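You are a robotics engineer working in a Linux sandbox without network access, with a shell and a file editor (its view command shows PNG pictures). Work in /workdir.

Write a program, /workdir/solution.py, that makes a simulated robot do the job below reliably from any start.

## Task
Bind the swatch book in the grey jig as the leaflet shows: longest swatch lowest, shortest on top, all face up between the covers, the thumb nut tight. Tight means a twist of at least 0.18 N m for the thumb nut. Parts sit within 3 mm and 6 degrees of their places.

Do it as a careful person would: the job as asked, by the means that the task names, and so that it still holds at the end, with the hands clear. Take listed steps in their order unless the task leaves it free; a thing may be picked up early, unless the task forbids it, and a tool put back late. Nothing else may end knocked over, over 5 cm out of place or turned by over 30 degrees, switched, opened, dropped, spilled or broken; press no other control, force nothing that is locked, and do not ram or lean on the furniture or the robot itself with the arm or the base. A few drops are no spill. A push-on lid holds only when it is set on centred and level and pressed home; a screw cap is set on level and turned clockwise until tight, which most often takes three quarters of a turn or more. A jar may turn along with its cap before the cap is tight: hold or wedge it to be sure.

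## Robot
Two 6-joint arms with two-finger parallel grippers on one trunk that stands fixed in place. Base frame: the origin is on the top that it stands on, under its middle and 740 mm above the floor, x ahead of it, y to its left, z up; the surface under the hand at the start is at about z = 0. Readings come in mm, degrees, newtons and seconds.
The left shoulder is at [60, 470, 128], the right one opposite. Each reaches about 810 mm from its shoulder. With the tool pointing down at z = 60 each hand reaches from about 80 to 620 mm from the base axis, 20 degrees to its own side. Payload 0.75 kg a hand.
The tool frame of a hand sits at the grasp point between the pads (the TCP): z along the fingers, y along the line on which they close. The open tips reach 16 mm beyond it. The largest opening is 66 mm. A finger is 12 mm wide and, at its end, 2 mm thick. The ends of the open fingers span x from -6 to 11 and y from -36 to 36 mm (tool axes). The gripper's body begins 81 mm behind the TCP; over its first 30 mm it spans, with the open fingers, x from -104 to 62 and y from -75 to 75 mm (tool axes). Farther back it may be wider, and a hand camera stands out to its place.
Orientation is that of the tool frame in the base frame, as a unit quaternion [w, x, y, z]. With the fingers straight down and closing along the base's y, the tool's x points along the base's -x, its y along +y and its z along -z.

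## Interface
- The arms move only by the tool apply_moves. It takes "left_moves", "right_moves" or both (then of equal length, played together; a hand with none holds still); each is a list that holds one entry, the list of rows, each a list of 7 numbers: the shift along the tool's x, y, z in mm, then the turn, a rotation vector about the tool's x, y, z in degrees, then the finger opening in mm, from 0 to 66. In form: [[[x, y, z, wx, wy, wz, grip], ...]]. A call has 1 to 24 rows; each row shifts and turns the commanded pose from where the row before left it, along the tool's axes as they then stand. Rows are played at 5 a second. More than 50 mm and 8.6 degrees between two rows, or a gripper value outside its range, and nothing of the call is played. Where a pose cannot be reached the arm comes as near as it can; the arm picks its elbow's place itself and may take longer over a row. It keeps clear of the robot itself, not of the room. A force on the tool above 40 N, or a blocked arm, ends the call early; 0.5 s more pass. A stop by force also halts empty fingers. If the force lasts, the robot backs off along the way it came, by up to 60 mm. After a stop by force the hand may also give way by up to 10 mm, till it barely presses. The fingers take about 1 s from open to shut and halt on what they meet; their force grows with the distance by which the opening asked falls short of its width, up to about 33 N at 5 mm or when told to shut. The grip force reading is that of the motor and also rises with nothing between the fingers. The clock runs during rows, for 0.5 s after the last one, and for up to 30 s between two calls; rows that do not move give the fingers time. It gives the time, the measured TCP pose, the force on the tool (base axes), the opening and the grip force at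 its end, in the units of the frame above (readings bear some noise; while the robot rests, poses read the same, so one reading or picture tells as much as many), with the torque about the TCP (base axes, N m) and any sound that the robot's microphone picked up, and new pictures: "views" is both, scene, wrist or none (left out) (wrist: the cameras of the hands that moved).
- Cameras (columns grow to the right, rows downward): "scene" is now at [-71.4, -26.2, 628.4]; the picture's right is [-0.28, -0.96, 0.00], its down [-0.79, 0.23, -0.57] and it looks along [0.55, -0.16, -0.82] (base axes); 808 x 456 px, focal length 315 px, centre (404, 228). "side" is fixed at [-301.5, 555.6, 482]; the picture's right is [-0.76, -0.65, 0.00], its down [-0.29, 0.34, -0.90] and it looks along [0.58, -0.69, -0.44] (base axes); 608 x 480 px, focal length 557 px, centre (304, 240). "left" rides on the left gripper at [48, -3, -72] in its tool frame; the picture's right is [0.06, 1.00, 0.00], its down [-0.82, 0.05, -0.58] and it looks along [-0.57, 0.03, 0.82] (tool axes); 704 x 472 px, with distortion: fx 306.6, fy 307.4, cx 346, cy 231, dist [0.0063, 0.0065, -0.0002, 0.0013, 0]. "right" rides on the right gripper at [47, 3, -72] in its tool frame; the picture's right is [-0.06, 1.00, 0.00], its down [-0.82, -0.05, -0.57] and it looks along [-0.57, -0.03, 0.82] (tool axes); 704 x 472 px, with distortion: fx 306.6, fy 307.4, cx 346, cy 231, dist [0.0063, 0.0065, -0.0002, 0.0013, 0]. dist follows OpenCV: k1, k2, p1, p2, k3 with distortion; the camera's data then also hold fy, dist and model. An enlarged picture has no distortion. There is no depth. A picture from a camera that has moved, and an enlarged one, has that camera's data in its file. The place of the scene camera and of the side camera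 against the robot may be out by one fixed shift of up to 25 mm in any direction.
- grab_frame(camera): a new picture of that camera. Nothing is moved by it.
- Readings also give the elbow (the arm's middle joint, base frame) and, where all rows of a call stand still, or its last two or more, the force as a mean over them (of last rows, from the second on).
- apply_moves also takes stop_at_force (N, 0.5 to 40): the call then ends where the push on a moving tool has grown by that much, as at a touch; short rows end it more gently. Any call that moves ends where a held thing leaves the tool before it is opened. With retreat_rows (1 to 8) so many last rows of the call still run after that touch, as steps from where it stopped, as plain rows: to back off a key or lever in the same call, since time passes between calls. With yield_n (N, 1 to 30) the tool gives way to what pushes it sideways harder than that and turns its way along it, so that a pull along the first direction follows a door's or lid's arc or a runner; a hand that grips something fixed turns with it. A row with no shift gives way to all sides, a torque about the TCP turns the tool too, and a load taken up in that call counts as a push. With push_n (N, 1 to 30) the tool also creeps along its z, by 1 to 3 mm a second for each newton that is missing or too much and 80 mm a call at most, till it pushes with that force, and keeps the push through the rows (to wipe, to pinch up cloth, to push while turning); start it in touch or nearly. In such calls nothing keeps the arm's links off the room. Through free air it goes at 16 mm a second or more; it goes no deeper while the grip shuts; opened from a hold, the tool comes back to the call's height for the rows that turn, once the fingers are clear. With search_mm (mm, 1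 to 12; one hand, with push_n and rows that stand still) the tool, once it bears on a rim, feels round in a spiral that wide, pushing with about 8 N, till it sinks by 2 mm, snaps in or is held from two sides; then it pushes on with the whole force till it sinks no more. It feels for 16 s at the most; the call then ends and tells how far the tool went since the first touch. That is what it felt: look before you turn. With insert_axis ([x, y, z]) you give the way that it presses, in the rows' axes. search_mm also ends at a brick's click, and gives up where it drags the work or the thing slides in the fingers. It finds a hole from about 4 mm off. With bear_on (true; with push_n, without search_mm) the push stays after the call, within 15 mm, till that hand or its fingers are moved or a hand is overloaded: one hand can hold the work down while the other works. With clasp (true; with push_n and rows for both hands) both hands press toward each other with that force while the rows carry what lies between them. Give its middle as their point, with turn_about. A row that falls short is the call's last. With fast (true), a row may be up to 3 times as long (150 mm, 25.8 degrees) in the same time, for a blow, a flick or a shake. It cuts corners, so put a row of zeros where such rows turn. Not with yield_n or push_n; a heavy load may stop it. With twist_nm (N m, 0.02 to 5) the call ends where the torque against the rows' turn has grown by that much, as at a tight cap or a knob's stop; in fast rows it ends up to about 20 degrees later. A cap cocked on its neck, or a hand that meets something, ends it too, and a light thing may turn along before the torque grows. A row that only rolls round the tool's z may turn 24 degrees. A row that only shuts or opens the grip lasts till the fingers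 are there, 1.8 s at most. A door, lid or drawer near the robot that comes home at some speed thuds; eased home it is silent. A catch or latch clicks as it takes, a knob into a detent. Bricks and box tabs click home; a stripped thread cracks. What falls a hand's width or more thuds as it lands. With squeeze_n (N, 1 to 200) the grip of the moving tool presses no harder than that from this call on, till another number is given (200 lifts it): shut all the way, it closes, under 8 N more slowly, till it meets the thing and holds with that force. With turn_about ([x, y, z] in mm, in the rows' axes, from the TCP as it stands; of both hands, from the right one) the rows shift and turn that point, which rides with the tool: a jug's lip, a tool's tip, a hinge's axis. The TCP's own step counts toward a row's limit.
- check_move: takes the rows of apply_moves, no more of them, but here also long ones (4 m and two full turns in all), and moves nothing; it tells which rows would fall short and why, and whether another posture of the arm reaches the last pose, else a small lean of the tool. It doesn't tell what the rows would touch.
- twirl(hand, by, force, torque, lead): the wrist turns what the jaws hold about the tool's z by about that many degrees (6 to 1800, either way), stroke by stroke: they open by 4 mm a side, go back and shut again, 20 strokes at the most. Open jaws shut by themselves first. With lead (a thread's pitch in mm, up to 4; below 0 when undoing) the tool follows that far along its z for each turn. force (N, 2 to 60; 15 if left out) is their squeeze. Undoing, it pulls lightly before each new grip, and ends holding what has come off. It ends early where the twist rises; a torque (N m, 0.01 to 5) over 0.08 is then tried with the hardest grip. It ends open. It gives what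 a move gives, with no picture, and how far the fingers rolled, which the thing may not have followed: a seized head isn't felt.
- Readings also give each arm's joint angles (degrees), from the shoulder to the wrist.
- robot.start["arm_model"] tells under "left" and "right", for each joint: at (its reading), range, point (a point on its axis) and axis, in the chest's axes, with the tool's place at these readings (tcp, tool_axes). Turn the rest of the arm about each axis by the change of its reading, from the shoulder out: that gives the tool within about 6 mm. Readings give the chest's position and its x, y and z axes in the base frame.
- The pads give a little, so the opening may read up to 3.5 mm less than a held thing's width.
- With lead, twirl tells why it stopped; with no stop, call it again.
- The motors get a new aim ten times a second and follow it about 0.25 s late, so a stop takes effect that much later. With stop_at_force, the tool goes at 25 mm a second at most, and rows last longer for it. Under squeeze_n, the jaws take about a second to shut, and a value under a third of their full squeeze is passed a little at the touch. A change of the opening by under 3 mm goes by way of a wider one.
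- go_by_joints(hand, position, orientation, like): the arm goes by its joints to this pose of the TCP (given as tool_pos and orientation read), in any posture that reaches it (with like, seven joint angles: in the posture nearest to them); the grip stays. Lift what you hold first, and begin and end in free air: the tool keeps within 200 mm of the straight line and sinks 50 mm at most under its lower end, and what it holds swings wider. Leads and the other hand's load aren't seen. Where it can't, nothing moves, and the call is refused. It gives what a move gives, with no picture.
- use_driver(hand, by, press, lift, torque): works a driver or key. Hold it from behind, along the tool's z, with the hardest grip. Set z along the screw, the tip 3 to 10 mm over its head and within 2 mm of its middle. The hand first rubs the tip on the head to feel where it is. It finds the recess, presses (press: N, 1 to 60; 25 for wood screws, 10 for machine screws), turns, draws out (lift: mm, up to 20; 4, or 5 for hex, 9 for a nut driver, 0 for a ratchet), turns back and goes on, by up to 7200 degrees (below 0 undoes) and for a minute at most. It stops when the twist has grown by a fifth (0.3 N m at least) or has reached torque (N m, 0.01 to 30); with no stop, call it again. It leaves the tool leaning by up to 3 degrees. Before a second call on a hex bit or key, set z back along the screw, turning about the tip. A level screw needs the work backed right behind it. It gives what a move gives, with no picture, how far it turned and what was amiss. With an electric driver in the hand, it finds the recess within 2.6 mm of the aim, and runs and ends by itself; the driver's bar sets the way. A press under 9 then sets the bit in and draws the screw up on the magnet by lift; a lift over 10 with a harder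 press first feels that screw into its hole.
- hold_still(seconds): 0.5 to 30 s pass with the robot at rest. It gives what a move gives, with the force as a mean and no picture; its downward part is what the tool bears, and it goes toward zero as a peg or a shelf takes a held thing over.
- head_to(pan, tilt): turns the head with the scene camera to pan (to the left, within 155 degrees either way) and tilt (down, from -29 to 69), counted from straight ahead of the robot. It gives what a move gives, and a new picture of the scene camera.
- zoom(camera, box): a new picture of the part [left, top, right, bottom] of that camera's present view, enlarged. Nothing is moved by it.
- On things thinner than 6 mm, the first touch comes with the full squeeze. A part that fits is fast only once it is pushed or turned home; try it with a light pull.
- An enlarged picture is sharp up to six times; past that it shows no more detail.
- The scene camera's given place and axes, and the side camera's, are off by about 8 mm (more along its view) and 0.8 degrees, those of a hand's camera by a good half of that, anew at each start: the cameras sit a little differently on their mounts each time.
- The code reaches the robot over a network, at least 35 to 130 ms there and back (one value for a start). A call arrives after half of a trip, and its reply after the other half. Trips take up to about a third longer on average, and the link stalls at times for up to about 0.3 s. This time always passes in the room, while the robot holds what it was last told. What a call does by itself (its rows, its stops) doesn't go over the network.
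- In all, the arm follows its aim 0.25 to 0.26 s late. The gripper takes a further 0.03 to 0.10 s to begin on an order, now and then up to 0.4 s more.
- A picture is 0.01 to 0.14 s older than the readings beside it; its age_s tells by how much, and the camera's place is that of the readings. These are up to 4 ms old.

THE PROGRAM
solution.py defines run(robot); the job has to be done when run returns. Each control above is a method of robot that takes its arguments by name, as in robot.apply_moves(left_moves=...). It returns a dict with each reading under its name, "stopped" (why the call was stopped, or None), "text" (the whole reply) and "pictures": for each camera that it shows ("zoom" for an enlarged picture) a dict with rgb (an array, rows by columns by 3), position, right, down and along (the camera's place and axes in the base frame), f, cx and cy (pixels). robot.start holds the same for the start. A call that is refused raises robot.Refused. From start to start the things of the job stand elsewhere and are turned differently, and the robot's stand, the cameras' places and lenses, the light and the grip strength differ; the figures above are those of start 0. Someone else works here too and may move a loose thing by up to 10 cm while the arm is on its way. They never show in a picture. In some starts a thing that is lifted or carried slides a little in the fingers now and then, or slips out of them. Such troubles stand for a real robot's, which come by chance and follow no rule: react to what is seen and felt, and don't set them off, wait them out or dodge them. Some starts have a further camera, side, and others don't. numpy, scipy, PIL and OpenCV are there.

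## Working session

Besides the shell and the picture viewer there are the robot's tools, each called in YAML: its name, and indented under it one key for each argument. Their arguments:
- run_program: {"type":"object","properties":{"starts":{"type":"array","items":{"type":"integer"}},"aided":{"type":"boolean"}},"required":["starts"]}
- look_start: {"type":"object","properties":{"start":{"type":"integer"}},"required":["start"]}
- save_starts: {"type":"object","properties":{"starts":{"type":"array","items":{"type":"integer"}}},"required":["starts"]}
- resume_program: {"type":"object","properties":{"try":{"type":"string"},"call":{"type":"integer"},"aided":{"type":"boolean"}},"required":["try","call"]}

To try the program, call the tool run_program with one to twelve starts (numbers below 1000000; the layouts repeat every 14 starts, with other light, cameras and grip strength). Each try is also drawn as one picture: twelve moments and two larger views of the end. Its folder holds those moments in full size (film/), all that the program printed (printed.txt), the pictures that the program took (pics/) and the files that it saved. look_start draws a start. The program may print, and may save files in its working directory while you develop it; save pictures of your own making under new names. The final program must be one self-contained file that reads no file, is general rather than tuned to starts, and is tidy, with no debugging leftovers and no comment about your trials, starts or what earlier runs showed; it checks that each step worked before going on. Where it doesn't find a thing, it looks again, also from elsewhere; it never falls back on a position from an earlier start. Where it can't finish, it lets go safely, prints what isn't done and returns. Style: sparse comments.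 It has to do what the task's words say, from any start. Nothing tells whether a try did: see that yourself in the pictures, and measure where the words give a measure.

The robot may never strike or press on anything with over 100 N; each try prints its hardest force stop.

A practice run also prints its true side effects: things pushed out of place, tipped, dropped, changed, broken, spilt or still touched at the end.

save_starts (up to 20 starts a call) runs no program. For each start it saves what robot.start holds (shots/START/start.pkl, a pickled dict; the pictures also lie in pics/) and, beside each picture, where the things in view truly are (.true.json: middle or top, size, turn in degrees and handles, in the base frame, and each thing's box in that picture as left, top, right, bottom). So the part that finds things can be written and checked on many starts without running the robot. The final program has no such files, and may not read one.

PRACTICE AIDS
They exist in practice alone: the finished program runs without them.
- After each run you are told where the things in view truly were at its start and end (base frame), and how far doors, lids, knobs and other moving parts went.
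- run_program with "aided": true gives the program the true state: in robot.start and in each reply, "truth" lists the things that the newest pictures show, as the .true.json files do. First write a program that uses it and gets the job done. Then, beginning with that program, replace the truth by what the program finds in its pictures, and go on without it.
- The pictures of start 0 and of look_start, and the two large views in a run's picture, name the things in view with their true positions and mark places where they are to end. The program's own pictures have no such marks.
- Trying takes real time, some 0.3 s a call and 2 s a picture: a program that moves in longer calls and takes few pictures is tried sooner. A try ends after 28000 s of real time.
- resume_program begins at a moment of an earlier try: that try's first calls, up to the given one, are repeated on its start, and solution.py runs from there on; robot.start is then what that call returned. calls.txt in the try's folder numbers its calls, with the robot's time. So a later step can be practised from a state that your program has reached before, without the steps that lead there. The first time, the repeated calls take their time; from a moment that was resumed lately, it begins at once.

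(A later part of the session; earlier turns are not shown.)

```bash
cd /workdir/dev/src; cat d_arm.py e_survey.py f_hand.py
```

```text
class Arm:
    """Brings the read tool pose onto a target by feeding each joint's lag forward."""

    JOINTS = [0, 1, 3, 4, 5, 6]

    def __init__(self, robot, name):
        self.robot, self.name = robot, name
        self.side = 1 if name == 'left' else -1
        model, chest = robot.start['arm_model'][name], np.array(robot.start['chest position'])
        self.zero, self.limits, points, axes = (np.array(model[k], float)[self.JOINTS]
                                                for k in ('at', 'range', 'point', 'axis'))
        self.points, self.axes = points + chest, unit(axes)
        self.home = frame(square(np.array(model['tool_axes']).T), model['tcp'] + chest)
        self.lean = np.eye(3)
        self.take(robot.start)
        self.grip = 66
        self.aim = self.q.copy()
        self.sag, self.drag = np.zeros(6), np.zeros(6)

    def take(self, reply):
        w, x, y, z = reply[self.name + '_orientation']
        self.read = frame(Rotation.from_quat([x, y, z, w]).as_matrix(), reply[self.name + '_tool_pos'])
        self.q = self.solve(self.read, np.array(reply[self.name + '_joint angles'])[self.JOINTS])
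        self.width = reply[self.name + '_width']
        self.reply = reply

    @property
    def pose(self):
        """The read pose, with the tilt of the hand as its camera last showed it."""
        return frame(self.lean @ self.read[:3, :3], self.read[:3, 3])

    def chain(self, q):
        T, axes, points = np.eye(4), [], []
        for axis, point, R in zip(self.axes, self.points, turn(self.axes * (q - self.zero)[:, None])):
            axes.append(T[:3, :3] @ axis)
            points.append(act(T, point))
            T = T @ frame(R, point - R @ point)
        T = T @ self.home
        return T, np.c_[np.radians(np.cross(axes, T[:3, 3] - np.array(points))), axes].T

    def solve(self, target, q):
        for _ in range(40):
            T, J = self.chain(q)
            error = np.r_[target[:3, 3] - T[:3, 3], untwist(target @ inv(T))[3:]]
            if np.abs(error).max() < 1e-3:
                break
            step = np.linalg.solve(J.T @ J + 1e-3 * np.eye(6), J.T @ error)
            q = q + step * min(1, 15 / np.abs(step).max())
            q[2] = max(q[2], self.limits[2, 0])
        return q

    def joints_for(self, target, q=None, margin=2):
        """Joint angles for a target, or None if it is out of reach."""
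        target = frame(self.lean.T @ target[:3, :3], target[:3, 3])
        q = self.solve(target, self.q if q is None else q)
        near = np.abs(untwist(inv(target) @ self.chain(q)[0])).max() < 0.1
        return q if near and np.all(q > self.limits[:, 0] + margin) and np.all(q < self.limits[:, 1] - margin) else None

    def posture(self, target):
        """Joint angles for a target from any side, with the elbow up."""
        away = target[:2, 3] - self.points[0, :2]
        bearing = -self.side * np.degrees(np.arctan2(away[1], away[0]))
        roll = (bearing + self.side * yaw_of(target @ DOWN) + 180) % 360 - 180
        return self.joints_for(target, np.array([bearing, 20, 60, 0, 100, roll]), margin=5)

    def ease(self, *targets):
        """How far the elbow stays bent at the worst of the targets; 0 if one is out of reach."""
        return min(0 if q is None else q[2] for q in map(self.posture, targets))

    def within_reach(self, target):
        """The target, drawn toward the shoulder and turned toward the arm's own way as far as need be."""
        for _ in range(15):
            if self.ease(target) > 20:
                break
            target = shift(*15 * unit(self.points[0, :2] - target[:2, 3])) @ target
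            target = target @ shift(yaw=2 * np.sign(yaw_of(target @ DOWN)))
        return target

    def play(self, rows, **options):
        for first in range(0, len(rows), 24):
            part = [[float(v) for v in row] for row in rows[first:first + 24]]
            self.take(self.robot.apply_moves(**{self.name + '_moves': [part]}, **options))
            if self.reply['stopped']:
                self.resume()
                return False
        return True

    def resume(self):
        """Takes the aim up again after the robot has set it itself."""
        self.aim, self.drag = self.q + self.sag, np.zeros(6)

    def rows_to(self, aim):
        aim = np.clip(aim, self.limits[:, 0] + 0.5, self.limits[:, 1] - 0.5)
        row = untwist(inv(self.chain(self.aim)[0]) @ self.chain(aim)[0])
        pieces = int(max(norm(row[:3]) / 49, norm(row[3:]) / 8.4)) + 1
        marks = [twist(row * i / pieces) for i in range(pieces + 1)]
        self.aim = aim
        return [[*untwist(inv(a) @ b), self.grip] for a, b in zip(marks, marks[1:])]

    def friction(self, target):
        """How far each joint trails its aim while it moves; the shoulder's share grows with the reach."""
        reach = norm(target[:2, 3] - self.points[0, :2])
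        return np.array([0.24, np.interp(reach, [270, 540], [0.38, 0.78]), 0.38, 0.16, 0.09, 0.18])

    def move(self, *targets, step=35, learn=True):
        """One pass along straight lines through the targets. False if it was stopped."""
        q, here, way = self.q, self.pose, []
        for target in targets:
            delta = untwist(inv(here) @ target)
            count = int(1.5 * max(norm(delta[:3]) / step, norm(delta[3:]) / 7)) + 1 + (norm(delta[:3]) > 4)
            drag = np.zeros(6)
            for share in np.sin(np.linspace(0, np.pi / 2, count + 1)[1:]):
                wanted = self.joints_for(here @ twist(delta * share), q, margin=-1)
                if wanted is None:
                    raise Trouble('the %s hand cannot reach there' % self.name)
                moving = np.abs(wanted - q) > 0.035
                drag = np.where(moving, np.sign(wanted - q) * self.friction(target), drag)
                q = np.where(moving, wanted, q)
                way.append(q + self.sag + drag)
            here = target
        self.drag = drag
        if not self.play([row for aim in way for row in self.rows_to(aim)] + self.pause()):
            return False
        if learn:
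            self.sag += (0.8 if norm(delta[:3]) > 30 else 0.5) * np.where(drag != 0, q - self.q, 0)
        return True

    def miss(self, target):
        """How far the tool is off a target. Its height counts half, being the hardest to hold."""
        return max(norm((self.pose - target)[:3, 3] * [1, 1, 0.5]), 2 * norm(untwist(inv(target) @ self.pose)[3:]))

    def goto(self, *targets, within=2.5, step=35):
        """Moves through free air and settles on the last target."""
        for _ in range(5):
            if not self.move(*targets, step=step):
                raise Trouble('the %s hand met something: %s' % (self.name, self.reply['stopped']))
            targets = targets[-1:]
            if self.miss(targets[0]) < within:
                break

    def sink(self, target, point=(0, 0, 0), within=0.8, press=10):
        """Comes down on a target in short steps. The heavy joints never turn back, as their friction would throw the
        hand off; the wrist keeps a point of the tool over its mark. False if something holds the hand up."""
        mark, owed, spare = act(target, point), 0, 3
        for _ in range(25):
            here = act(self.pose, point)
            (*aside, rise), yaw = mark - here, yaw_of(target @ inv(self.pose))
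            spare -= rise > -1
            if rise > -1 and (max(norm(aside), 1.5 * abs(yaw)) < within or spare < 0):
                return True
            down = np.clip(-0.5 * rise, np.clip(-rise - 0.5, 0, 3), 9)
            J = self.chain(self.q)[1]
            swing = np.cross(np.radians(J[3:, 3:].T), here - self.read[:3, 3]).T + J[:3, 3:]
            change = np.linalg.solve(J, [0, 0, -down, 0, 0, 0])
            change[3:] += 0.7 * np.linalg.solve(np.vstack([swing[:2], J[5, 3:]]), [*aside, yaw])
            least = np.repeat([0.03 * down + 0.02, 0.03], 3)
            turning = (np.abs(change) > least) & (change * self.drag <= 0)
            lag = self.aim - self.q - self.sag - self.drag
            lag[3:] = np.clip(lag[3:], -0.5, 0.5)
            self.drag = np.where(turning, 0.6 * np.sign(change) * self.friction(target), self.drag)
            if not self.play(self.rows_to(self.q + self.sag + self.drag + lag + change) + self.pause()):
                return False
            owed = max(owed + down - here[2] + act(self.pose, point)[2], 0)
            if owed > press:
                break
        self.play(self.rows_to(self.q + self.sag + self.drag) + self.pause())
        return False

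    def pause(self, rows=1):
        return [[0] * 6 + [self.grip]] * rows

    def roll(self, angle, step=24, **options):
        """Turns the last joint alone, clockwise as seen from above. False if it was stopped."""
        count = int(abs(angle) / step) + 1
        self.aim[5] -= self.side * angle
        return self.play([[0, 0, 0, 0, 0, angle / count, self.grip]] * count, **options)

    def roll_left(self, way):
        """How far the last joint can still turn clockwise (1) or anticlockwise (-1)."""
        return 155 + way * self.side * self.q[5]

    def travel(self, target, within=6):
        """Rises, crosses the table and comes down on the target, rolling the wrist the way it has room for."""
        goal = self.posture(target)
        if goal is None:
            raise Trouble('the %s hand cannot reach there' % self.name)
        height = max(self.read[2, 3], target[2, 3])
        count = int(np.abs(goal - self.q)[[0, 5]].max() / 60) + 2
        way = []
        for q in np.linspace(self.q, goal, count):
            T = self.chain(q)[0]
            way.append(frame(self.lean @ T[:3, :3], [*T[:2, 3], height]))
        way = [T for T in way if min(norm(T[:3, 3] - end[:3, 3]) for end in (self.read, target)) > 15 and self.ease(T)]
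        self.goto(*way, target, within=within)

    def set_grip(self, opening, **options):
        self.grip = opening
        self.play(self.pause(2), **options)


class Plan(Shot):
    """Scene pictures joined into one view straight down, a pixel to the millimetre at the given height."""

    NEAR, FAR, WIDE = 40, 660, 660

    def __init__(self, shots, level=RAIL_TOP):
        self.level, eye = level, shots[0].pose[:3, 3]
        x, y = np.mgrid[self.FAR:self.NEAR:-1, self.WIDE:-self.WIDE:-1]
        ground = np.stack([x, y, np.full(x.shape, level)], -1)
        total, weights = np.zeros(ground.shape), np.full(x.shape + (1,), 1e-6)
        for shot in shots:
            uv = shot.pixels(np.eye(4), ground)
            weight = sample(cv2.distanceTransform(shot.clear, cv2.DIST_L2, 3), uv)[..., None] ** 2
            total, weights = total + weight * sample(shot.rgb, uv), weights + weight
        super().__init__({'rgb': total / weights, 'position': eye, 'f': eye[2] - level,
                          'right': [0, -1, 0], 'down': [-1, 0, 0], 'along': [0, 0, -1],
                          'cx': self.WIDE - eye[1] + 0.5, 'cy': self.FAR - eye[0] + 0.5})
        self.clear &= weights[..., 0] > 1
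        self.table = np.median(self.rgb[self.clear > 0], axis=0)
        self.tint = cv2.GaussianBlur(self.rgb / self.table, (0, 0), 1)

    def place(self, uv, z, yaw=0):
        eye = self.pose[:3, 3]
        ray = np.array([self.FAR - uv[1], self.WIDE - uv[0], self.level]) - eye
        return shift(*(eye + ray * (eye[2] - z) / self.f[0]), yaw)

    def peaks(self, response, least, count):
        response = (response * self.clear).astype(np.float32)
        v, u = np.nonzero((response == cv2.dilate(response, np.ones((21, 21)))) & (response > least))
        return [(u[i], v[i]) for i in np.argsort(-response[v, u])[:count]]

    def strips(self, mask, least_width, least_area, z):
        """The middle of each large patch of a mask, once for each way along it."""
        disc = cv2.getStructuringElement(cv2.MORPH_ELLIPSE, (least_width, least_width))
        mask = cv2.morphologyEx((mask * self.clear).astype(np.uint8), cv2.MORPH_CLOSE, np.ones((7, 7)))
        mask = cv2.morphologyEx(mask, cv2.MORPH_OPEN, disc)
        for contour in cv2.findContours(mask, cv2.RETR_EXTERNAL, cv2.CHAIN_APPROX_NONE)[0]:
            if least_area < cv2.contourArea(contour) < 4 * least_area:
                middle, (a, b), angle = cv2.minAreaRect(contour)
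                yield [self.place(middle, z, flip - angle - 90 * (a > b)) for flip in (0, 180)]

    def find_jig(self):
        dark = (self.tint.max(2) < 0.68) & (self.tint.min(2) > 0.65 * self.tint.max(2))
        fits = [locate(self, middle @ shift(70, 0, -10), jig_shape, [12, 8, 12, 0.7, 0.7, 4])
                for ways in self.strips(dark, 61, 16000, 10) for middle in ways]
        return max((fit for fit in fits if fit.support() > 0.7), key=Fit.support, default=None)

    def find_back_cover(self):
        """Poses of long teal cards, each with its head at the end that shows the brass post best."""
        def post(fit):
            line = np.outer(range(15, 46, 3), [0, 0, 1])
            return max(brassiness(self.colour(fit.pose @ twist([0, 0, 0, roll, 0, 0]), line) / self.table)
                       for roll in range(-45, 46, 3))

        red, green, blue = np.moveaxis(self.tint, 2, 0)
        teal = (red < 0.62 * np.minimum(green, blue)) & (np.abs(green - blue) < 0.25 * green)
        fits = [max((locate(self, middle @ inv(BACK.middle), BACK.shape, [6, 6, 3, 12, 2, 3]) for middle in ways), key=post)
                for ways in self.strips(teal, 19, 4300, self.level)]
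        return [fit.pose for fit in sorted(fits, key=post, reverse=True) if fit.support() > 0.55]

    def card_at(self, spot):
        """Reads the way and length of the card round an eyelet. Returns how sure that is, its pose and its length."""
        xs, yaws, ends = np.arange(HEAD + 3, -190, -1.5), np.arange(0, 360, 2), np.arange(-21, 22, 7)
        ys = np.r_[HALF_WIDTH - 3.5, 3.5 - HALF_WIDTH, HALF_WIDTH + 3.5, -3.5 - HALF_WIDTH, ends]
        origin, grid = self.place(spot, self.level), block(xs, ys, [0])
        own = self.colour(origin, np.vstack([circle(10, 0), circle(12, 0)]))
        uv = self.pixels(origin, grid @ turn(np.outer(yaws, [0, 0, -1])))
        apart = norm(sample(self.rgb, uv) - own).reshape(len(yaws), len(xs), len(ys))
        other = apart / (apart + 25)
        sides = (other[..., 2:4] - other[..., :2]).sum(2)
        across = other[..., 4:].mean(2)
        step = across[:, 4:] - across[:, :-4]
        merit = (np.cumsum(sides[:, 2:-2] - 0.25, axis=1) + 36 * (step - step[:, :1]))[:, 45:]
        way, end = np.unravel_index(merit.argmax(), merit.shape)
        length = HEAD - xs[end + 47]
        return merit.max() / length ** 0.5, origin @ shift(yaw=yaws[way]), length

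    def find_cards(self):
        """Every card with an eyelet, as (length, pose)."""
        def around(image, inner, outer):
            radius = np.hypot(*np.mgrid[-13:14, -13:14])
            kernel = ((radius >= inner) & (radius <= outer)).astype(np.float32)
            return cv2.filter2D(image, -1, kernel / kernel.sum())

        rim = around(self.tint, 9, 12)
        unevenness = np.sqrt(np.abs(around(self.tint ** 2, 9, 12) - rim ** 2).sum(2))
        response = norm(around(self.tint, 0, 6.5) - rim) / (unevenness + 0.15)
        return [(length, pose) for merit, pose, length in map(self.card_at, self.peaks(response, 1.8, 24)) if merit > 4]

    def find_nuts(self):
        """Places of round brass things, the likeliest first."""
        brass = np.clip(brassiness(self.tint), 0, 0.75).astype(np.float32)
        radius = np.hypot(*np.mgrid[-26:27, -26:27])
        core, rim = radius < 12, (radius > 21) & (radius < 26)
        response = cv2.filter2D(brass, -1, core / core.sum() - rim / rim.sum())
        return [self.place(uv, NUT.thickness / 2) @ shift(z=NUT.thickness / 2) for uv in self.peaks(response, 0.35, 3)]

    def bare_spots(self, part):
        """Places on the table between the arms for a part and the fingers beside it, the barest first."""
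        marks = norm(self.tint - cv2.GaussianBlur(self.tint, (0, 0), 6)) + 0.2 * norm(self.tint - 1)
        marks = np.where(self.clear, marks, 1).astype(np.float32)
        area = block(np.arange(-part.length / 2 - 15, part.length / 2 + 16, 4), np.arange(-44, 45, 4), [0])
        spots = [shift(x, y, 0, yaw) for x in range(100, 361, 15) for y in range(-150, 151, 15)
                 for yaw in range(-80, 81, 20)]
        spots.sort(key=lambda spot: (sample(marks, self.pixels(spot, area)) ** 4).mean())
        return [spot @ inv(part.middle) @ shift(z=part.thickness) for spot in spots]


def brassiness(tint):
    red, green, blue = np.moveaxis(tint, -1, 0)
    return (np.minimum(red, 1.3 * green) - blue) / (np.maximum(red, green) + 0.05)


class Hand(Arm):
    """An arm with its camera. Places are kept as this hand sees them, since each arm reads a little off."""

    def __init__(self, robot, name):
        super().__init__(robot, name)
        self.lens = Shot(robot.start['pictures'][name])
        self.nominal = self.mount = inv(self.read) @ self.lens.pose
        self.offset = np.eye(4)
        self.jig = self.jig_lean = self.pitch = None
        self.part = self.held = None

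    def shot(self, fingers=True, box=None):
        if box is None:
            shot = Shot(self.robot.grab_frame(camera=self.name)['pictures'][self.name])
        else:
            shot = Shot(self.robot.zoom(camera=self.name, box=[int(v) for v in box])['pictures']['zoom'])
        self.read = shot.pose @ inv(self.nominal)
        shot.pose = self.pose @ self.mount
        if fingers:
            hide_fingers(shot, self.pose, self.width + 1)
        return shot

    def close_up(self, place, reach):
        """An enlarged picture of all that lies within reach of a place."""
        centre = act(inv(self.pose @ self.mount), place)
        half = np.clip(reach * self.lens.f[0] / centre[2], 40, 150) * np.array([1.5, 1])
        middle = np.clip(self.lens.project(centre), half, self.lens.rgb.shape[1::-1] - half)
        return self.shot(box=np.r_[middle - half, middle + half])

    def park(self, forward=0):
        spot = shift(300 + forward, 330 * self.side, 260) @ DOWN
        if norm(spot[:3, 3] - self.read[:3, 3]) > 25:
            self.travel(spot, within=20)

    def rise(self, height):
        if self.read[2, 3] < height - 8:
            self.goto(self.within_reach(shift(z=height - self.read[2, 3]) @ self.pose), within=10)

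    def calibrate(self):
        """Finds how the camera really sits from the outline of the fingers."""
        for forward in (0, -70, 50, -35):
            self.park(forward)
            shot = self.shot(fingers=False)
            fit = locate(shot, self.pose, finger_shape(self.width), [6, 4, 6, 0.45, 0.45, 0.45],
                         gaps=(3, 2.5, 2, 1.5, 1, 0.7, 0.5))
            if min(fit.support(0), fit.support(1)) > 0.8:
                self.mount = inv(fit.pose) @ shot.pose
                return
        raise Trouble('the %s camera does not show its fingers' % self.name)

    def level_on(self, seen):
        """Takes a thing that lies level as the measure of the hand's tilt, and returns its place anew."""
        before = self.pose
        self.lean = levelling(seen) @ self.lean
        return self.pose @ inv(before) @ seen

    def fit_jig(self, shot, spread):
        fit = Fit(shot, self.jig, jig_shape, np.minimum(spread, [1.5, 1.5, 1.5, 0.5, 0.5, 0.5]))
        if max(spread) > 4 or min(fit.support(), fit.support(1)) < 0.9:
            fit = max(fit, locate(shot, self.jig, jig_shape, spread), key=lambda fit: fit.support() + fit.support(1))
        return fit

    def update_jig(self, shot):
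        fit = self.fit_jig(shot, [4, 4, 4, 0.4, 0.4, 0.4])
        if fit.support() > 0.6:
            self.jig = fit.pose

    def see_jig(self, shot, spread):
        fit = self.fit_jig(shot, spread)
        if fit.support() < 0.6:
            raise Trouble('the %s camera does not show the jig' % self.name)
        self.jig, self.jig_lean = self.level_on(fit.pose), self.lean
        shot.pose = self.pose @ self.mount

    def see(self, part, guess, spread, shot=None, wider=None):
        shot = self.close_up(guess[:3, 3], 25 + 2 * spread[0]) if part.close_up else shot or self.shot()
        fit = part.find(shot, guess, spread)
        if part.shown_by(fit):
            return fit
        if wider is None:
            raise Trouble('the %s is not where it was' % part.name)
        return self.see(part, guess, wider, shot)

    def holds(self, part):
        return part.width - 5 < self.width < part.width + 3 and self.grip < self.width

    def check_hold(self):
        if not self.holds(self.part):
            raise Trouble('the %s has slipped out' % self.part.name)

    def see_held(self, spread):
        """Measures how the held part sits in the fingers, and returns the picture."""
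        self.check_hold()
        shot = self.shot()
        fit = self.see(self.part, self.pose @ self.held, spread, shot, wider=[8, 2, 7, 3, 8, 2])
        self.held = inv(self.pose) @ fit.pose
        return shot

    def seize(self, part, pose, pitch):
        """Comes down on a part by sight and shuts the fingers on it."""
        grasp = part.grasp(pitch, -0.5 if over(self.jig, pose) else np.clip(pose[2, 3] - part.thickness - 5, 0, 1.5))
        self.travel(shift(z=30) @ pose @ grasp, within=3)
        pose = self.see(part, pose, [4, 4, 4, 1.5, 1.5, 1.5], wider=[8, 8, 10, 4, 4, 3]).pose
        if part is not NUT and tilt_of(pose) < 3:
            pose = self.level_on(pose)
        self.grip = min(part.width + 18, 66)
        self.move(shift(z=7) @ pose @ shift(z=10) @ grasp)
        self.sink(pose @ shift(z=10) @ grasp, within=2)
        pose = self.see(part, pose, [1.5, 1.5, 1.5, 0.7, 0.7, 0.7]).pose
        self.sink(pose @ grasp, (0, 0, FINGER_TIP), press=7)
        self.part, self.held = part, inv(self.pose) @ pose
        self.set_grip(0)
        if not self.holds(part):
            raise Trouble('the fingers missed the %s' % part.name)

    def feel(self):
        """Feels the held part onto what lies under it, then touches down anew to leave the hand without a load."""
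        if self.play(self.pause(6), push_n=5, search_mm=4) and self.play([[0, 0, 3, 0, 0, 0, 0]] * 2, stop_at_force=1):
            self.resume()

    def let_go(self):
        if self.grip < 66:
            self.set_grip(66)
        self.part = self.held = None
```

```bash
cd /workdir/dev; cat h.py; cat dbg.py; cat v.py; cat mk.py; cat build.py
```

```text
import re, pickle, sys, time, traceback
np.set_printoptions(precision=1, suppress=True, linewidth=200)
LOG, SHOTS, FITS, JOINTS, STATES = [], [], [], [], {}
def log(*a): LOG.append(' '.join(str(x) for x in a))
_print = print
PRINTS = [0]
def print(*a):
    _print(*a); log('PRINT', *a); PRINTS[0] += 1
    if PRINTS[0] == 7: raise RuntimeError('too many')
def caller():
    f, names = sys._getframe(2), []
    while f and len(names) < 2:
        if f.f_code.co_name not in ('locate', 'find', 'sink', 'bring_down', 'see', '<listcomp>', 'wrapped', '<genexpr>'): names.append(f.f_code.co_name)
        f = f.f_back
    return '/'.join(names[::-1])
_fit = Fit.__init__
BINDER = []
def fit_init(self, shot, guess, shape, spread, start=None):
    _fit(self, shot, guess, shape, spread, start)
    if not hasattr(shot, 'index'):
        shot.index = len(SHOTS)
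        SHOTS.append(cv2.imencode('.png', shot.rgb.clip(0, 255).astype(np.uint8), [cv2.IMWRITE_PNG_COMPRESSION, 1])[1])
    what = getattr(getattr(shape, '__self__', None), 'name', shape.__name__)
    meta = dict(pose=shot.pose.copy(), f=shot.f, centre=shot.centre, dist=shot.dist, clear=np.packbits(shot.clear), size=shot.clear.shape)
    FITS.append((caller(), what, shot.index, meta, guess, spread, self.pose))
    if 'find_' not in caller(): log('  #%d' % (len(FITS) - 1), caller(), what, untwist(self.pose), 'd', untwist(inv(guess) @ self.pose), 'sup', [round(float(self.support(p)), 2) for p in np.unique(self.outline.parts)])
Fit.__init__ = fit_init
CALLS = [0]
class Counting:
    def __init__(self, robot): self._r = robot
    def __getattr__(self, name):
        v = getattr(self._r, name)
        if not callable(v) or name == 'Refused': return v
        def wrapped(**k):
            CALLS[0] += 1
            if CALLS[0] > 1500: raise RuntimeError('too long')
            r = v(**k)
            if 'push_n' in k or 'stop_at_force' in k: log('  FEEL', [l for l in r['text'].split('\n') if not re.match(r'(left|right|chest|head|t:)', l)])
            if k.get('twist_nm'): log('  TWIST', k['twist_nm'], [r[n + '_moment'] for n in ('left', 'right') if n + '_moves' in k])
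            if r.get('stopped'): log('  STOPPED', name, r['stopped'])
            if name not in ('apply_moves', 'grab_frame', 'zoom', 'head_to'): log('  ', name, k, r['text'][-300:].replace('\n', ' | '))
            elif 'sound' in r['text'] or 'heard' in r['text']: log('  SOUND', [l for l in r['text'].split('\n') if 'sound' in l or 'heard' in l])
            return r
        return wrapped
_move = Arm.move
def move(self, *targets, **k):
    q0, aim0, sag0 = self.q.copy(), self.aim.copy(), self.sag.copy()
    ok = _move(self, *targets, **k)
    JOINTS.append((self.name, caller(), self.part is not None, q0, aim0, sag0, self.joints_for(targets[-1], margin=-9), self.aim.copy(), self.q.copy(), self.reply['t'], self.reply[self.name + '_wrist_force']))
    if k.get('step', 35) < 20 or not ok:
        extra = ''
        if self.part is not None: extra = 'part %s' % untwist(inv(self.jig) @ self.pose @ self.held)
        log('    mv', caller(), 'miss', (self.pose[:3, 3] - targets[-1][:3, 3]), 'F', self.reply[self.name + '_wrist_force'], 'w', self.width, extra)
    return ok
Arm.move = move
_sink = Arm.sink
def sink(self, target, point=(0, 0, 0), **k):
    steps, play = [], self.play
    def rec(rows, **o):
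        r = play(rows, **o); steps.append(act(self.pose, point) - act(target, point)); return r
    self.play = rec
    steps.append(act(self.pose, point) - act(target, point))
    try: ok = _sink(self, target, point, **k)
    finally: del self.play
    log('    sink', caller(), ok, ' '.join('%.1f,%.1f,%.1f' % tuple(e) for e in steps), 'rot', untwist(self.pose @ inv(target))[3:], 'F', self.reply[self.name + '_wrist_force'], 'elbow %.0f' % self.q[2])
    return ok
Arm.sink = sink
def traced(cls, name):
    inner = getattr(cls, name)
    def wrapped(self, *a, **k):
        log('%s %s call %d t %.0f' % (name, [getattr(x, 'name', '') for x in (self, *a) if hasattr(x, 'name')], CALLS[0], max(h.reply['t'] for h in BINDER[0].hands)))
        if name in ('add', 'screw', 'finish', 'square_up'):
            STATES[CALLS[0]] = pickle.dumps(({n: v for n, v in vars(self).items() if n not in ('robot', 'hands', 'plan', 'fitter')},
                                             [{n: getattr(v, 'name', v) if n == 'part' else v for n, v in vars(h).items() if n not in ('robot', 'reply', 'lens')} for h in self.hands]))
        try: r = inner(self, *a, **k)
        except Trouble as t:
            log('TROUBLE in', name, t); raise
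        if name == 'inspect' and r is not None: log('   IN JIG', untwist(r), 'want z', self.height + a[1].thickness, 'post', self.post)
        if name == 'see_book': log('   BOOK', untwist(r[0]), 'cover', untwist(r[1]))
        if name == 'take_hold': log('   NUT', untwist(inv(a[0].jig) @ r)[:3], 'in tool', (inv(a[0].pose) @ r)[:3, 3], 'w', a[0].width, 'ff', a[0].reply[a[0].name + '_finger_force'])
        if name == 'set_aside': log('   SPOT', untwist(r))
        if name == 'way_for': log('   way', r[0].name, r[1:])
        return r
    setattr(cls, name, wrapped)
for n in ('survey', 'add', 'way_for', 'set_aside', 'hover', 'lower', 'inspect', 'screw', 'recover', 'finish', 'square_up', 'pinch', 'see_book', 'take_hold'):
    if hasattr(Binder, n): traced(Binder, n)
traced(Hand, 'seize')
_init = Binder.__init__
def init(self, robot): _init(self, robot); BINDER[:] = [self]
Binder.__init__ = init
_run = run
def run(robot):
    t0 = time.time()
    try: (globals().get('experiment') or _run)(Counting(robot))
    except Exception:
        log(traceback.format_exc()); print(traceback.format_exc()[-200:])
    finally:
        log('END real %.0f calls %d' % (time.time() - t0, CALLS[0]))
        open('log.txt', 'w').write('\n'.join(LOG)); pickle.dump((SHOTS, FITS), open('rec.pkl', 'wb')); pickle.dump((JOINTS, STATES), open('more.pkl', 'wb'))

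def restore(robot, blob):
    mine, hands = pickle.loads(blob)
    b = Binder.__new__(Binder); vars(b).update(mine); b.robot, b.plan, b.hands, b.fitter = robot, None, [], None
    for v in hands:
        h = Hand.__new__(Hand); vars(h).update(v); h.robot = robot; h.reply = {'t': 0}; h.lens = Shot(dict(rgb=np.zeros((472, 704, 3)), f=306.6, cx=346, cy=231, right=[1, 0, 0], down=[0, 1, 0], along=[0, 0, 1], position=[0, 0, 0]))
        h.part = {p.name: p for p in CARDS + [NUT]}.get(h.part); b.hands.append(h)
    BINDER[:] = [b]
    return b
import sys,pickle,json,glob,os,time; sys.path.insert(0,'/workdir/dev')
from S import *
np.set_printoptions(precision=2,suppress=True,linewidth=200)
def tool_of(r,n):
    w,x,y,z=r[n+'_orientation']; return frame(Rotation.from_quat([x,y,z,w]).as_matrix(),r[n+'_tool_pos'])
def overlay(fits,sc=1,crop=None,label=''):
    fits=fits if isinstance(fits,(list,tuple)) else [fits]
    sh=fits[0].shot; im=sh.rgb.copy(); im[sh.clear==0]=im[sh.clear==0]*.7+[0,0,50]
    im=cv2.resize(im.clip(0,255).astype(np.uint8),None,fx=sc,fy=sc,interpolation=cv2.INTER_CUBIC)
    for f in fits:
        for u,h in zip(sh.pixels(f.pose,f.outline.points),f.hits):
            if np.abs(u).max()<4000: cv2.circle(im,tuple(int(round(((x+.5)*sc-.5)*16)) for x in u),16,(0,255,0) if h else (255,0,0),-1,cv2.LINE_AA,4)
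    if crop: im=im[int(crop[1]*sc):int(crop[3]*sc),int(crop[0]*sc):int(crop[2]*sc)].copy()
    cv2.putText(im,label,(4,16),0,.55,(255,0,255),2)
    return im
def sheet(ims,cols,out='/workdir/pics/m.png',width=1560):
    h=max(i.shape[0] for i in ims); w=max(i.shape[1] for i in ims); rows=-(-len(ims)//cols)
    W=np.zeros((rows*h,cols*w,3),np.uint8)
    for k,i in enumerate(ims): W[k//cols*h:k//cols*h+i.shape[0],k%cols*w:k%cols*w+i.shape[1]]=i
    if W.shape[1]>width: W=cv2.resize(W,None,fx=width/W.shape[1],fy=width/W.shape[1],interpolation=cv2.INTER_AREA)
    cv2.imwrite(out,W[...,::-1])
def starts(): return sorted(map(int,os.listdir('/workdir/shots')))
def start(s): return pickle.load(open(f'/workdir/shots/{s}/start.pkl','rb'))
def truth(s):
    T={}
    for f in glob.glob(f'/workdir/shots/{s}/pics/*.true.json'):
        j=json.load(open(f)); j=j if isinstance(j,list) else j.get('things',j)
        for t in j: T.setdefault(t['name'],t)
    return T
def recs(run):
    out=[]
    for tag,rgb,v,poses in pickle.load(open(f'/workdir/runs/{run}/rec.pkl','rb')):
        sh=Shot.__new__(Shot); vars(sh).update(v); sh.foreign=None; sh.rgb=rgb.astype(np.float32); out.append((tag,sh,poses))
    return out
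def raw(sh,label='',crop=None,sc=1):
    im=sh.rgb.astype(np.uint8)
    if crop: im=im[crop[1]:crop[3],crop[0]:crop[2]]
    im=cv2.resize(im,None,fx=sc,fy=sc,interpolation=cv2.INTER_CUBIC).copy(); cv2.putText(im,label,(4,16),0,.55,(255,0,255),2); return im

def rundir(run): return sorted(glob.glob(f'/workdir/runs/{run}*'))[0] if not os.path.isdir(f'/workdir/runs/{run}') else f'/workdir/runs/{run}'
class Rec:
    def __init__(self,run): self.shots,self.fits=pickle.load(open(rundir(run)+'/rec.pkl','rb'))
    def shot(self,i):
        tag,what,k,m,guess,spread,pose=self.fits[i]
        sh=Shot.__new__(Shot); sh.rgb=cv2.imdecode(self.shots[k],1).astype(np.float32); vars(sh).update(m); sh.foreign=None; sh.clear=np.unpackbits(m['clear'])[:m['size'][0]*m['size'][1]].reshape(m['size']); return sh
    def shape(self,i):
        w=self.fits[i][1]
        return {p.name:p.shape for p in CARDS+[NUT]}.get(w) or globals().get(w) or finger_shape(66)
    def show(self,i,sc=1,crop=None):
        tag,what,k,m,guess,spread,pose=self.fits[i]
        f=Fit(self.shot(i),pose,self.shape(i),[0]*6); return overlay(f,sc,crop,f'{i} {tag} {what}')
from dbg import *
r=Rec(sys.argv[1]); ims=[r.show(int(i)) for i in sys.argv[2:]]; sheet(ims,2 if len(ims)<=4 else 3)
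"""mk.py RUN CALL exp.py : solution.py = core + harness + state + experiment"""
import sys,pickle,subprocess,base64,zlib
sys.path.insert(0,'/workdir/dev')
subprocess.run(['python3','/workdir/dev/build.py'])
from dbg import rundir
_,S=pickle.load(open(rundir(sys.argv[1])+'/more.pkl','rb'))
call=int(sys.argv[2])
if call not in S: print(sorted(S)); sys.exit(1)
open('/tmp/state.py','w').write("import base64,zlib\nBLOB=zlib.decompress(base64.b64decode(%r))\n"%base64.b64encode(zlib.compress(S[call])))
subprocess.run(['python3','/workdir/dev/build.py','/workdir/dev/h.py','/tmp/state.py',sys.argv[3]])
import glob,sys
src=''.join(open(f).read() for f in sorted(glob.glob('/workdir/dev/src/*.py')))
open('/workdir/dev/S.py','w').write(src)
if len(sys.argv)>1:
    open('/workdir/solution.py','w').write(src+('' if sys.argv[1]=='final' else ''.join('\n\n'+open(f).read() for f in sys.argv[1:])))
```

```bash
cd /workdir/runs; for s in 2 3 4 5 6 7 8 9 10 11 12 13; do echo "== $s"; grep -E "^(add|PRINT|END)" 029_start$s/log.txt | sed -e "s/add \['//; s/'\] call / @/; s/ t [0-9]*//; s/PRINT Trying again://" | tr '\n' ';'; echo; done
```

```text
== 2
back cover @21;176 mm swatch @100;164 mm swatch @144; the 164 mm swatch does not go in; the 164 mm swatch does not go in; the 164 mm swatch does not go in; the 164 mm swatch does not go in; the 164 mm swatch does not go in; the left hand cannot reach there;152 mm swatch @703; the 152 mm swatch does not go in;PRINT ^^^^^^^^^^^^^^^^^^^^^^^^^^;END real 1319 calls 777;
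== 3
back cover @19;176 mm swatch @63;164 mm swatch @105;152 mm swatch @149;140 mm swatch @189;128 mm swatch @227;116 mm swatch @266;104 mm swatch @301;92 mm swatch @335;front cover @373;thumb nut @476; the thumb nut is not where it was; the right hand cannot reach there; the right hand cannot reach there; the right hand cannot reach there; the right hand cannot reach there; the right hand cannot reach there; the right hand cannot reach there;PRINT ^^^^^^^^^^^^^^^^^^^^^^^^^^;END real 898 calls 513;
== 4
back cover @19;176 mm swatch @92;164 mm swatch @134; the 164 mm swatch does not go in;152 mm swatch @277;140 mm swatch @318;128 mm swatch @356;116 mm swatch @412;104 mm swatch @452;92 mm swatch @493;front cover @576;thumb nut @680; the thumb nut is not where it was; the right hand cannot reach there; the right hand cannot reach there; the right hand cannot reach there; the right hand cannot reach there; the right hand cannot reach there;PRINT ^^^^^^^^^^^^^^^^^^^^^^^^^^;END real 1271 calls 724;
== 5
back cover @18;176 mm swatch @66;164 mm swatch @135;152 mm swatch @178;140 mm swatch @214;128 mm swatch @258;116 mm swatch @314;104 mm swatch @386;92 mm swatch @447;front cover @491;thumb nut @658;PRINT The swatch book is bound.;END real 1496 calls 790;
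== 6
back cover @18; the back cover is not where it was;176 mm swatch @84;164 mm swatch @124;152 mm swatch @222; the 152 mm swatch does not go in;140 mm swatch @395;128 mm swatch @455; the 128 mm swatch does not go in;116 mm swatch @636;104 mm swatch @675;92 mm swatch @733; the 92 mm swatch does not go in;front cover @916; the front cover does not go in;thumb nut @1158;PRINT The swatch book is bound.;END real 2256 calls 1315;
== 7
back cover @18;176 mm swatch @61;164 mm swatch @101;152 mm swatch @160;140 mm swatch @196;128 mm swatch @237;116 mm swatch @276;104 mm swatch @348;92 mm swatch @391;front cover @449;thumb nut @548;PRINT The swatch book is bound.;END real 1372 calls 691;
== 8
back cover @19; the back cover is not where it was;176 mm swatch @112; the 176 mm swatch does not go in; the 176 mm swatch is not where it was; the 176 mm swatch is not where it was; the 176 mm swatch does not go in; the 176 mm swatch is not where it was; the 176 mm swatch does not go in;PRINT ^^^^^^^^^^^^^^^^^^^^^^^^^^;END real 901 calls 515;
== 9
back cover @18;176 mm swatch @62;164 mm swatch @116;152 mm swatch @155;140 mm swatch @194;128 mm swatch @257;116 mm swatch @301;104 mm swatch @371;92 mm swatch @446;front cover @503; the fingers missed the front cover;thumb nut @600; the thumb nut is not where it was; the thumb nut is not in the jig; the thumb nut is not where it was; the thumb nut is not where it was; the thumb nut is not where it was; the thumb nut is out of reach;PRINT ^^^^^^^^^^^^^^^^^^^^^^^^^^;END real 1279 calls 707;
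== 10
back cover @18; the left hand met something: stopped in row 6 (left hand): the held thing left the tool; the commanded pose is now the measured one;176 mm swatch @84; the 176 mm swatch does not go in; the 176 mm swatch does not go in; the 176 mm swatch does not go in; the 176 mm swatch does not go in; the 176 mm swatch does not go in; the 176 mm swatch does not go in;PRINT ^^^^^^^^^^^^^^^^^^^^^^^^^^;END real 1069 calls 639;
== 11
back cover @18; the back cover is not where it was;176 mm swatch @62; the 176 mm swatch does not go in;164 mm swatch @228;152 mm swatch @268;140 mm swatch @335; the fingers missed the 140 mm swatch; the fingers missed the 140 mm swatch; the fingers missed the 140 mm swatch; the fingers missed the 140 mm swatch;128 mm swatch @502; the 128 mm swatch is not where it was;PRINT ^^^^^^^^^^^^^^^^^^^^^^^^^^;END real 895 calls 504;
== 12
back cover @16; the back cover does not go in;176 mm swatch @197; the 176 mm swatch does not go in; the 176 mm swatch does not go in; the 176 mm swatch does not go in; the 176 mm swatch is not where it was; this is not the 176 mm swatch; the 176 mm swatch does not go in;PRINT ^^^^^^^^^^^^^^^^^^^^^^^^^^;END real 993 calls 572;
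== 13
back cover @18;176 mm swatch @61; the 176 mm swatch does not go in;164 mm swatch @201;152 mm swatch @238;140 mm swatch @279;128 mm swatch @339;116 mm swatch @379;104 mm swatch @423;92 mm swatch @465;front cover @502;thumb nut @653;PRINT The swatch book is bound.;END real 1606 calls 789;
```

```bash
cd /workdir/runs; grep -n -E "^add|PRINT" 029_start4/log.txt | head -30; ls 029_start4 029_start4/film | head -40
```

```text
12:add ['back cover'] call 19 t 50
52:add ['176 mm swatch'] call 92 t 148
77:add ['164 mm swatch'] call 134 t 204
118:PRINT Trying again: the 164 mm swatch does not go in
148:add ['152 mm swatch'] call 277 t 390
175:add ['140 mm swatch'] call 318 t 442
200:add ['128 mm swatch'] call 356 t 493
236:add ['116 mm swatch'] call 412 t 569
261:add ['104 mm swatch'] call 452 t 623
289:add ['92 mm swatch'] call 493 t 674
340:add ['front cover'] call 576 t 772
401:add ['thumb nut'] call 680 t 903
425:PRINT Trying again: the thumb nut is not where it was
429:PRINT Trying again: the right hand cannot reach there
433:PRINT Trying again: the right hand cannot reach there
437:PRINT Trying again: the right hand cannot reach there
441:PRINT Trying again: the right hand cannot reach there
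445:PRINT Trying again: the right hand cannot reach there
484:    if PRINTS[0] == 7: raise RuntimeError('too many')
488:PRINT ^^^^^^^^^^^^^^^^^^^^^^^^^^
490:    if PRINTS[0] == 7: raise RuntimeError('too many')
029_start4:
calls.txt
film
film.png
log.txt
more.pkl
pics
printed.txt
rec.pkl
solution.py

029_start4/film:
00_0s.png
01_47s.png
02_93s.png
03_118s.png
04_168s.png
05_234s.png
06_329s.png
07_456s.png
08_629s.png
09_734s.png
10_865s.png
11_965s.png
```

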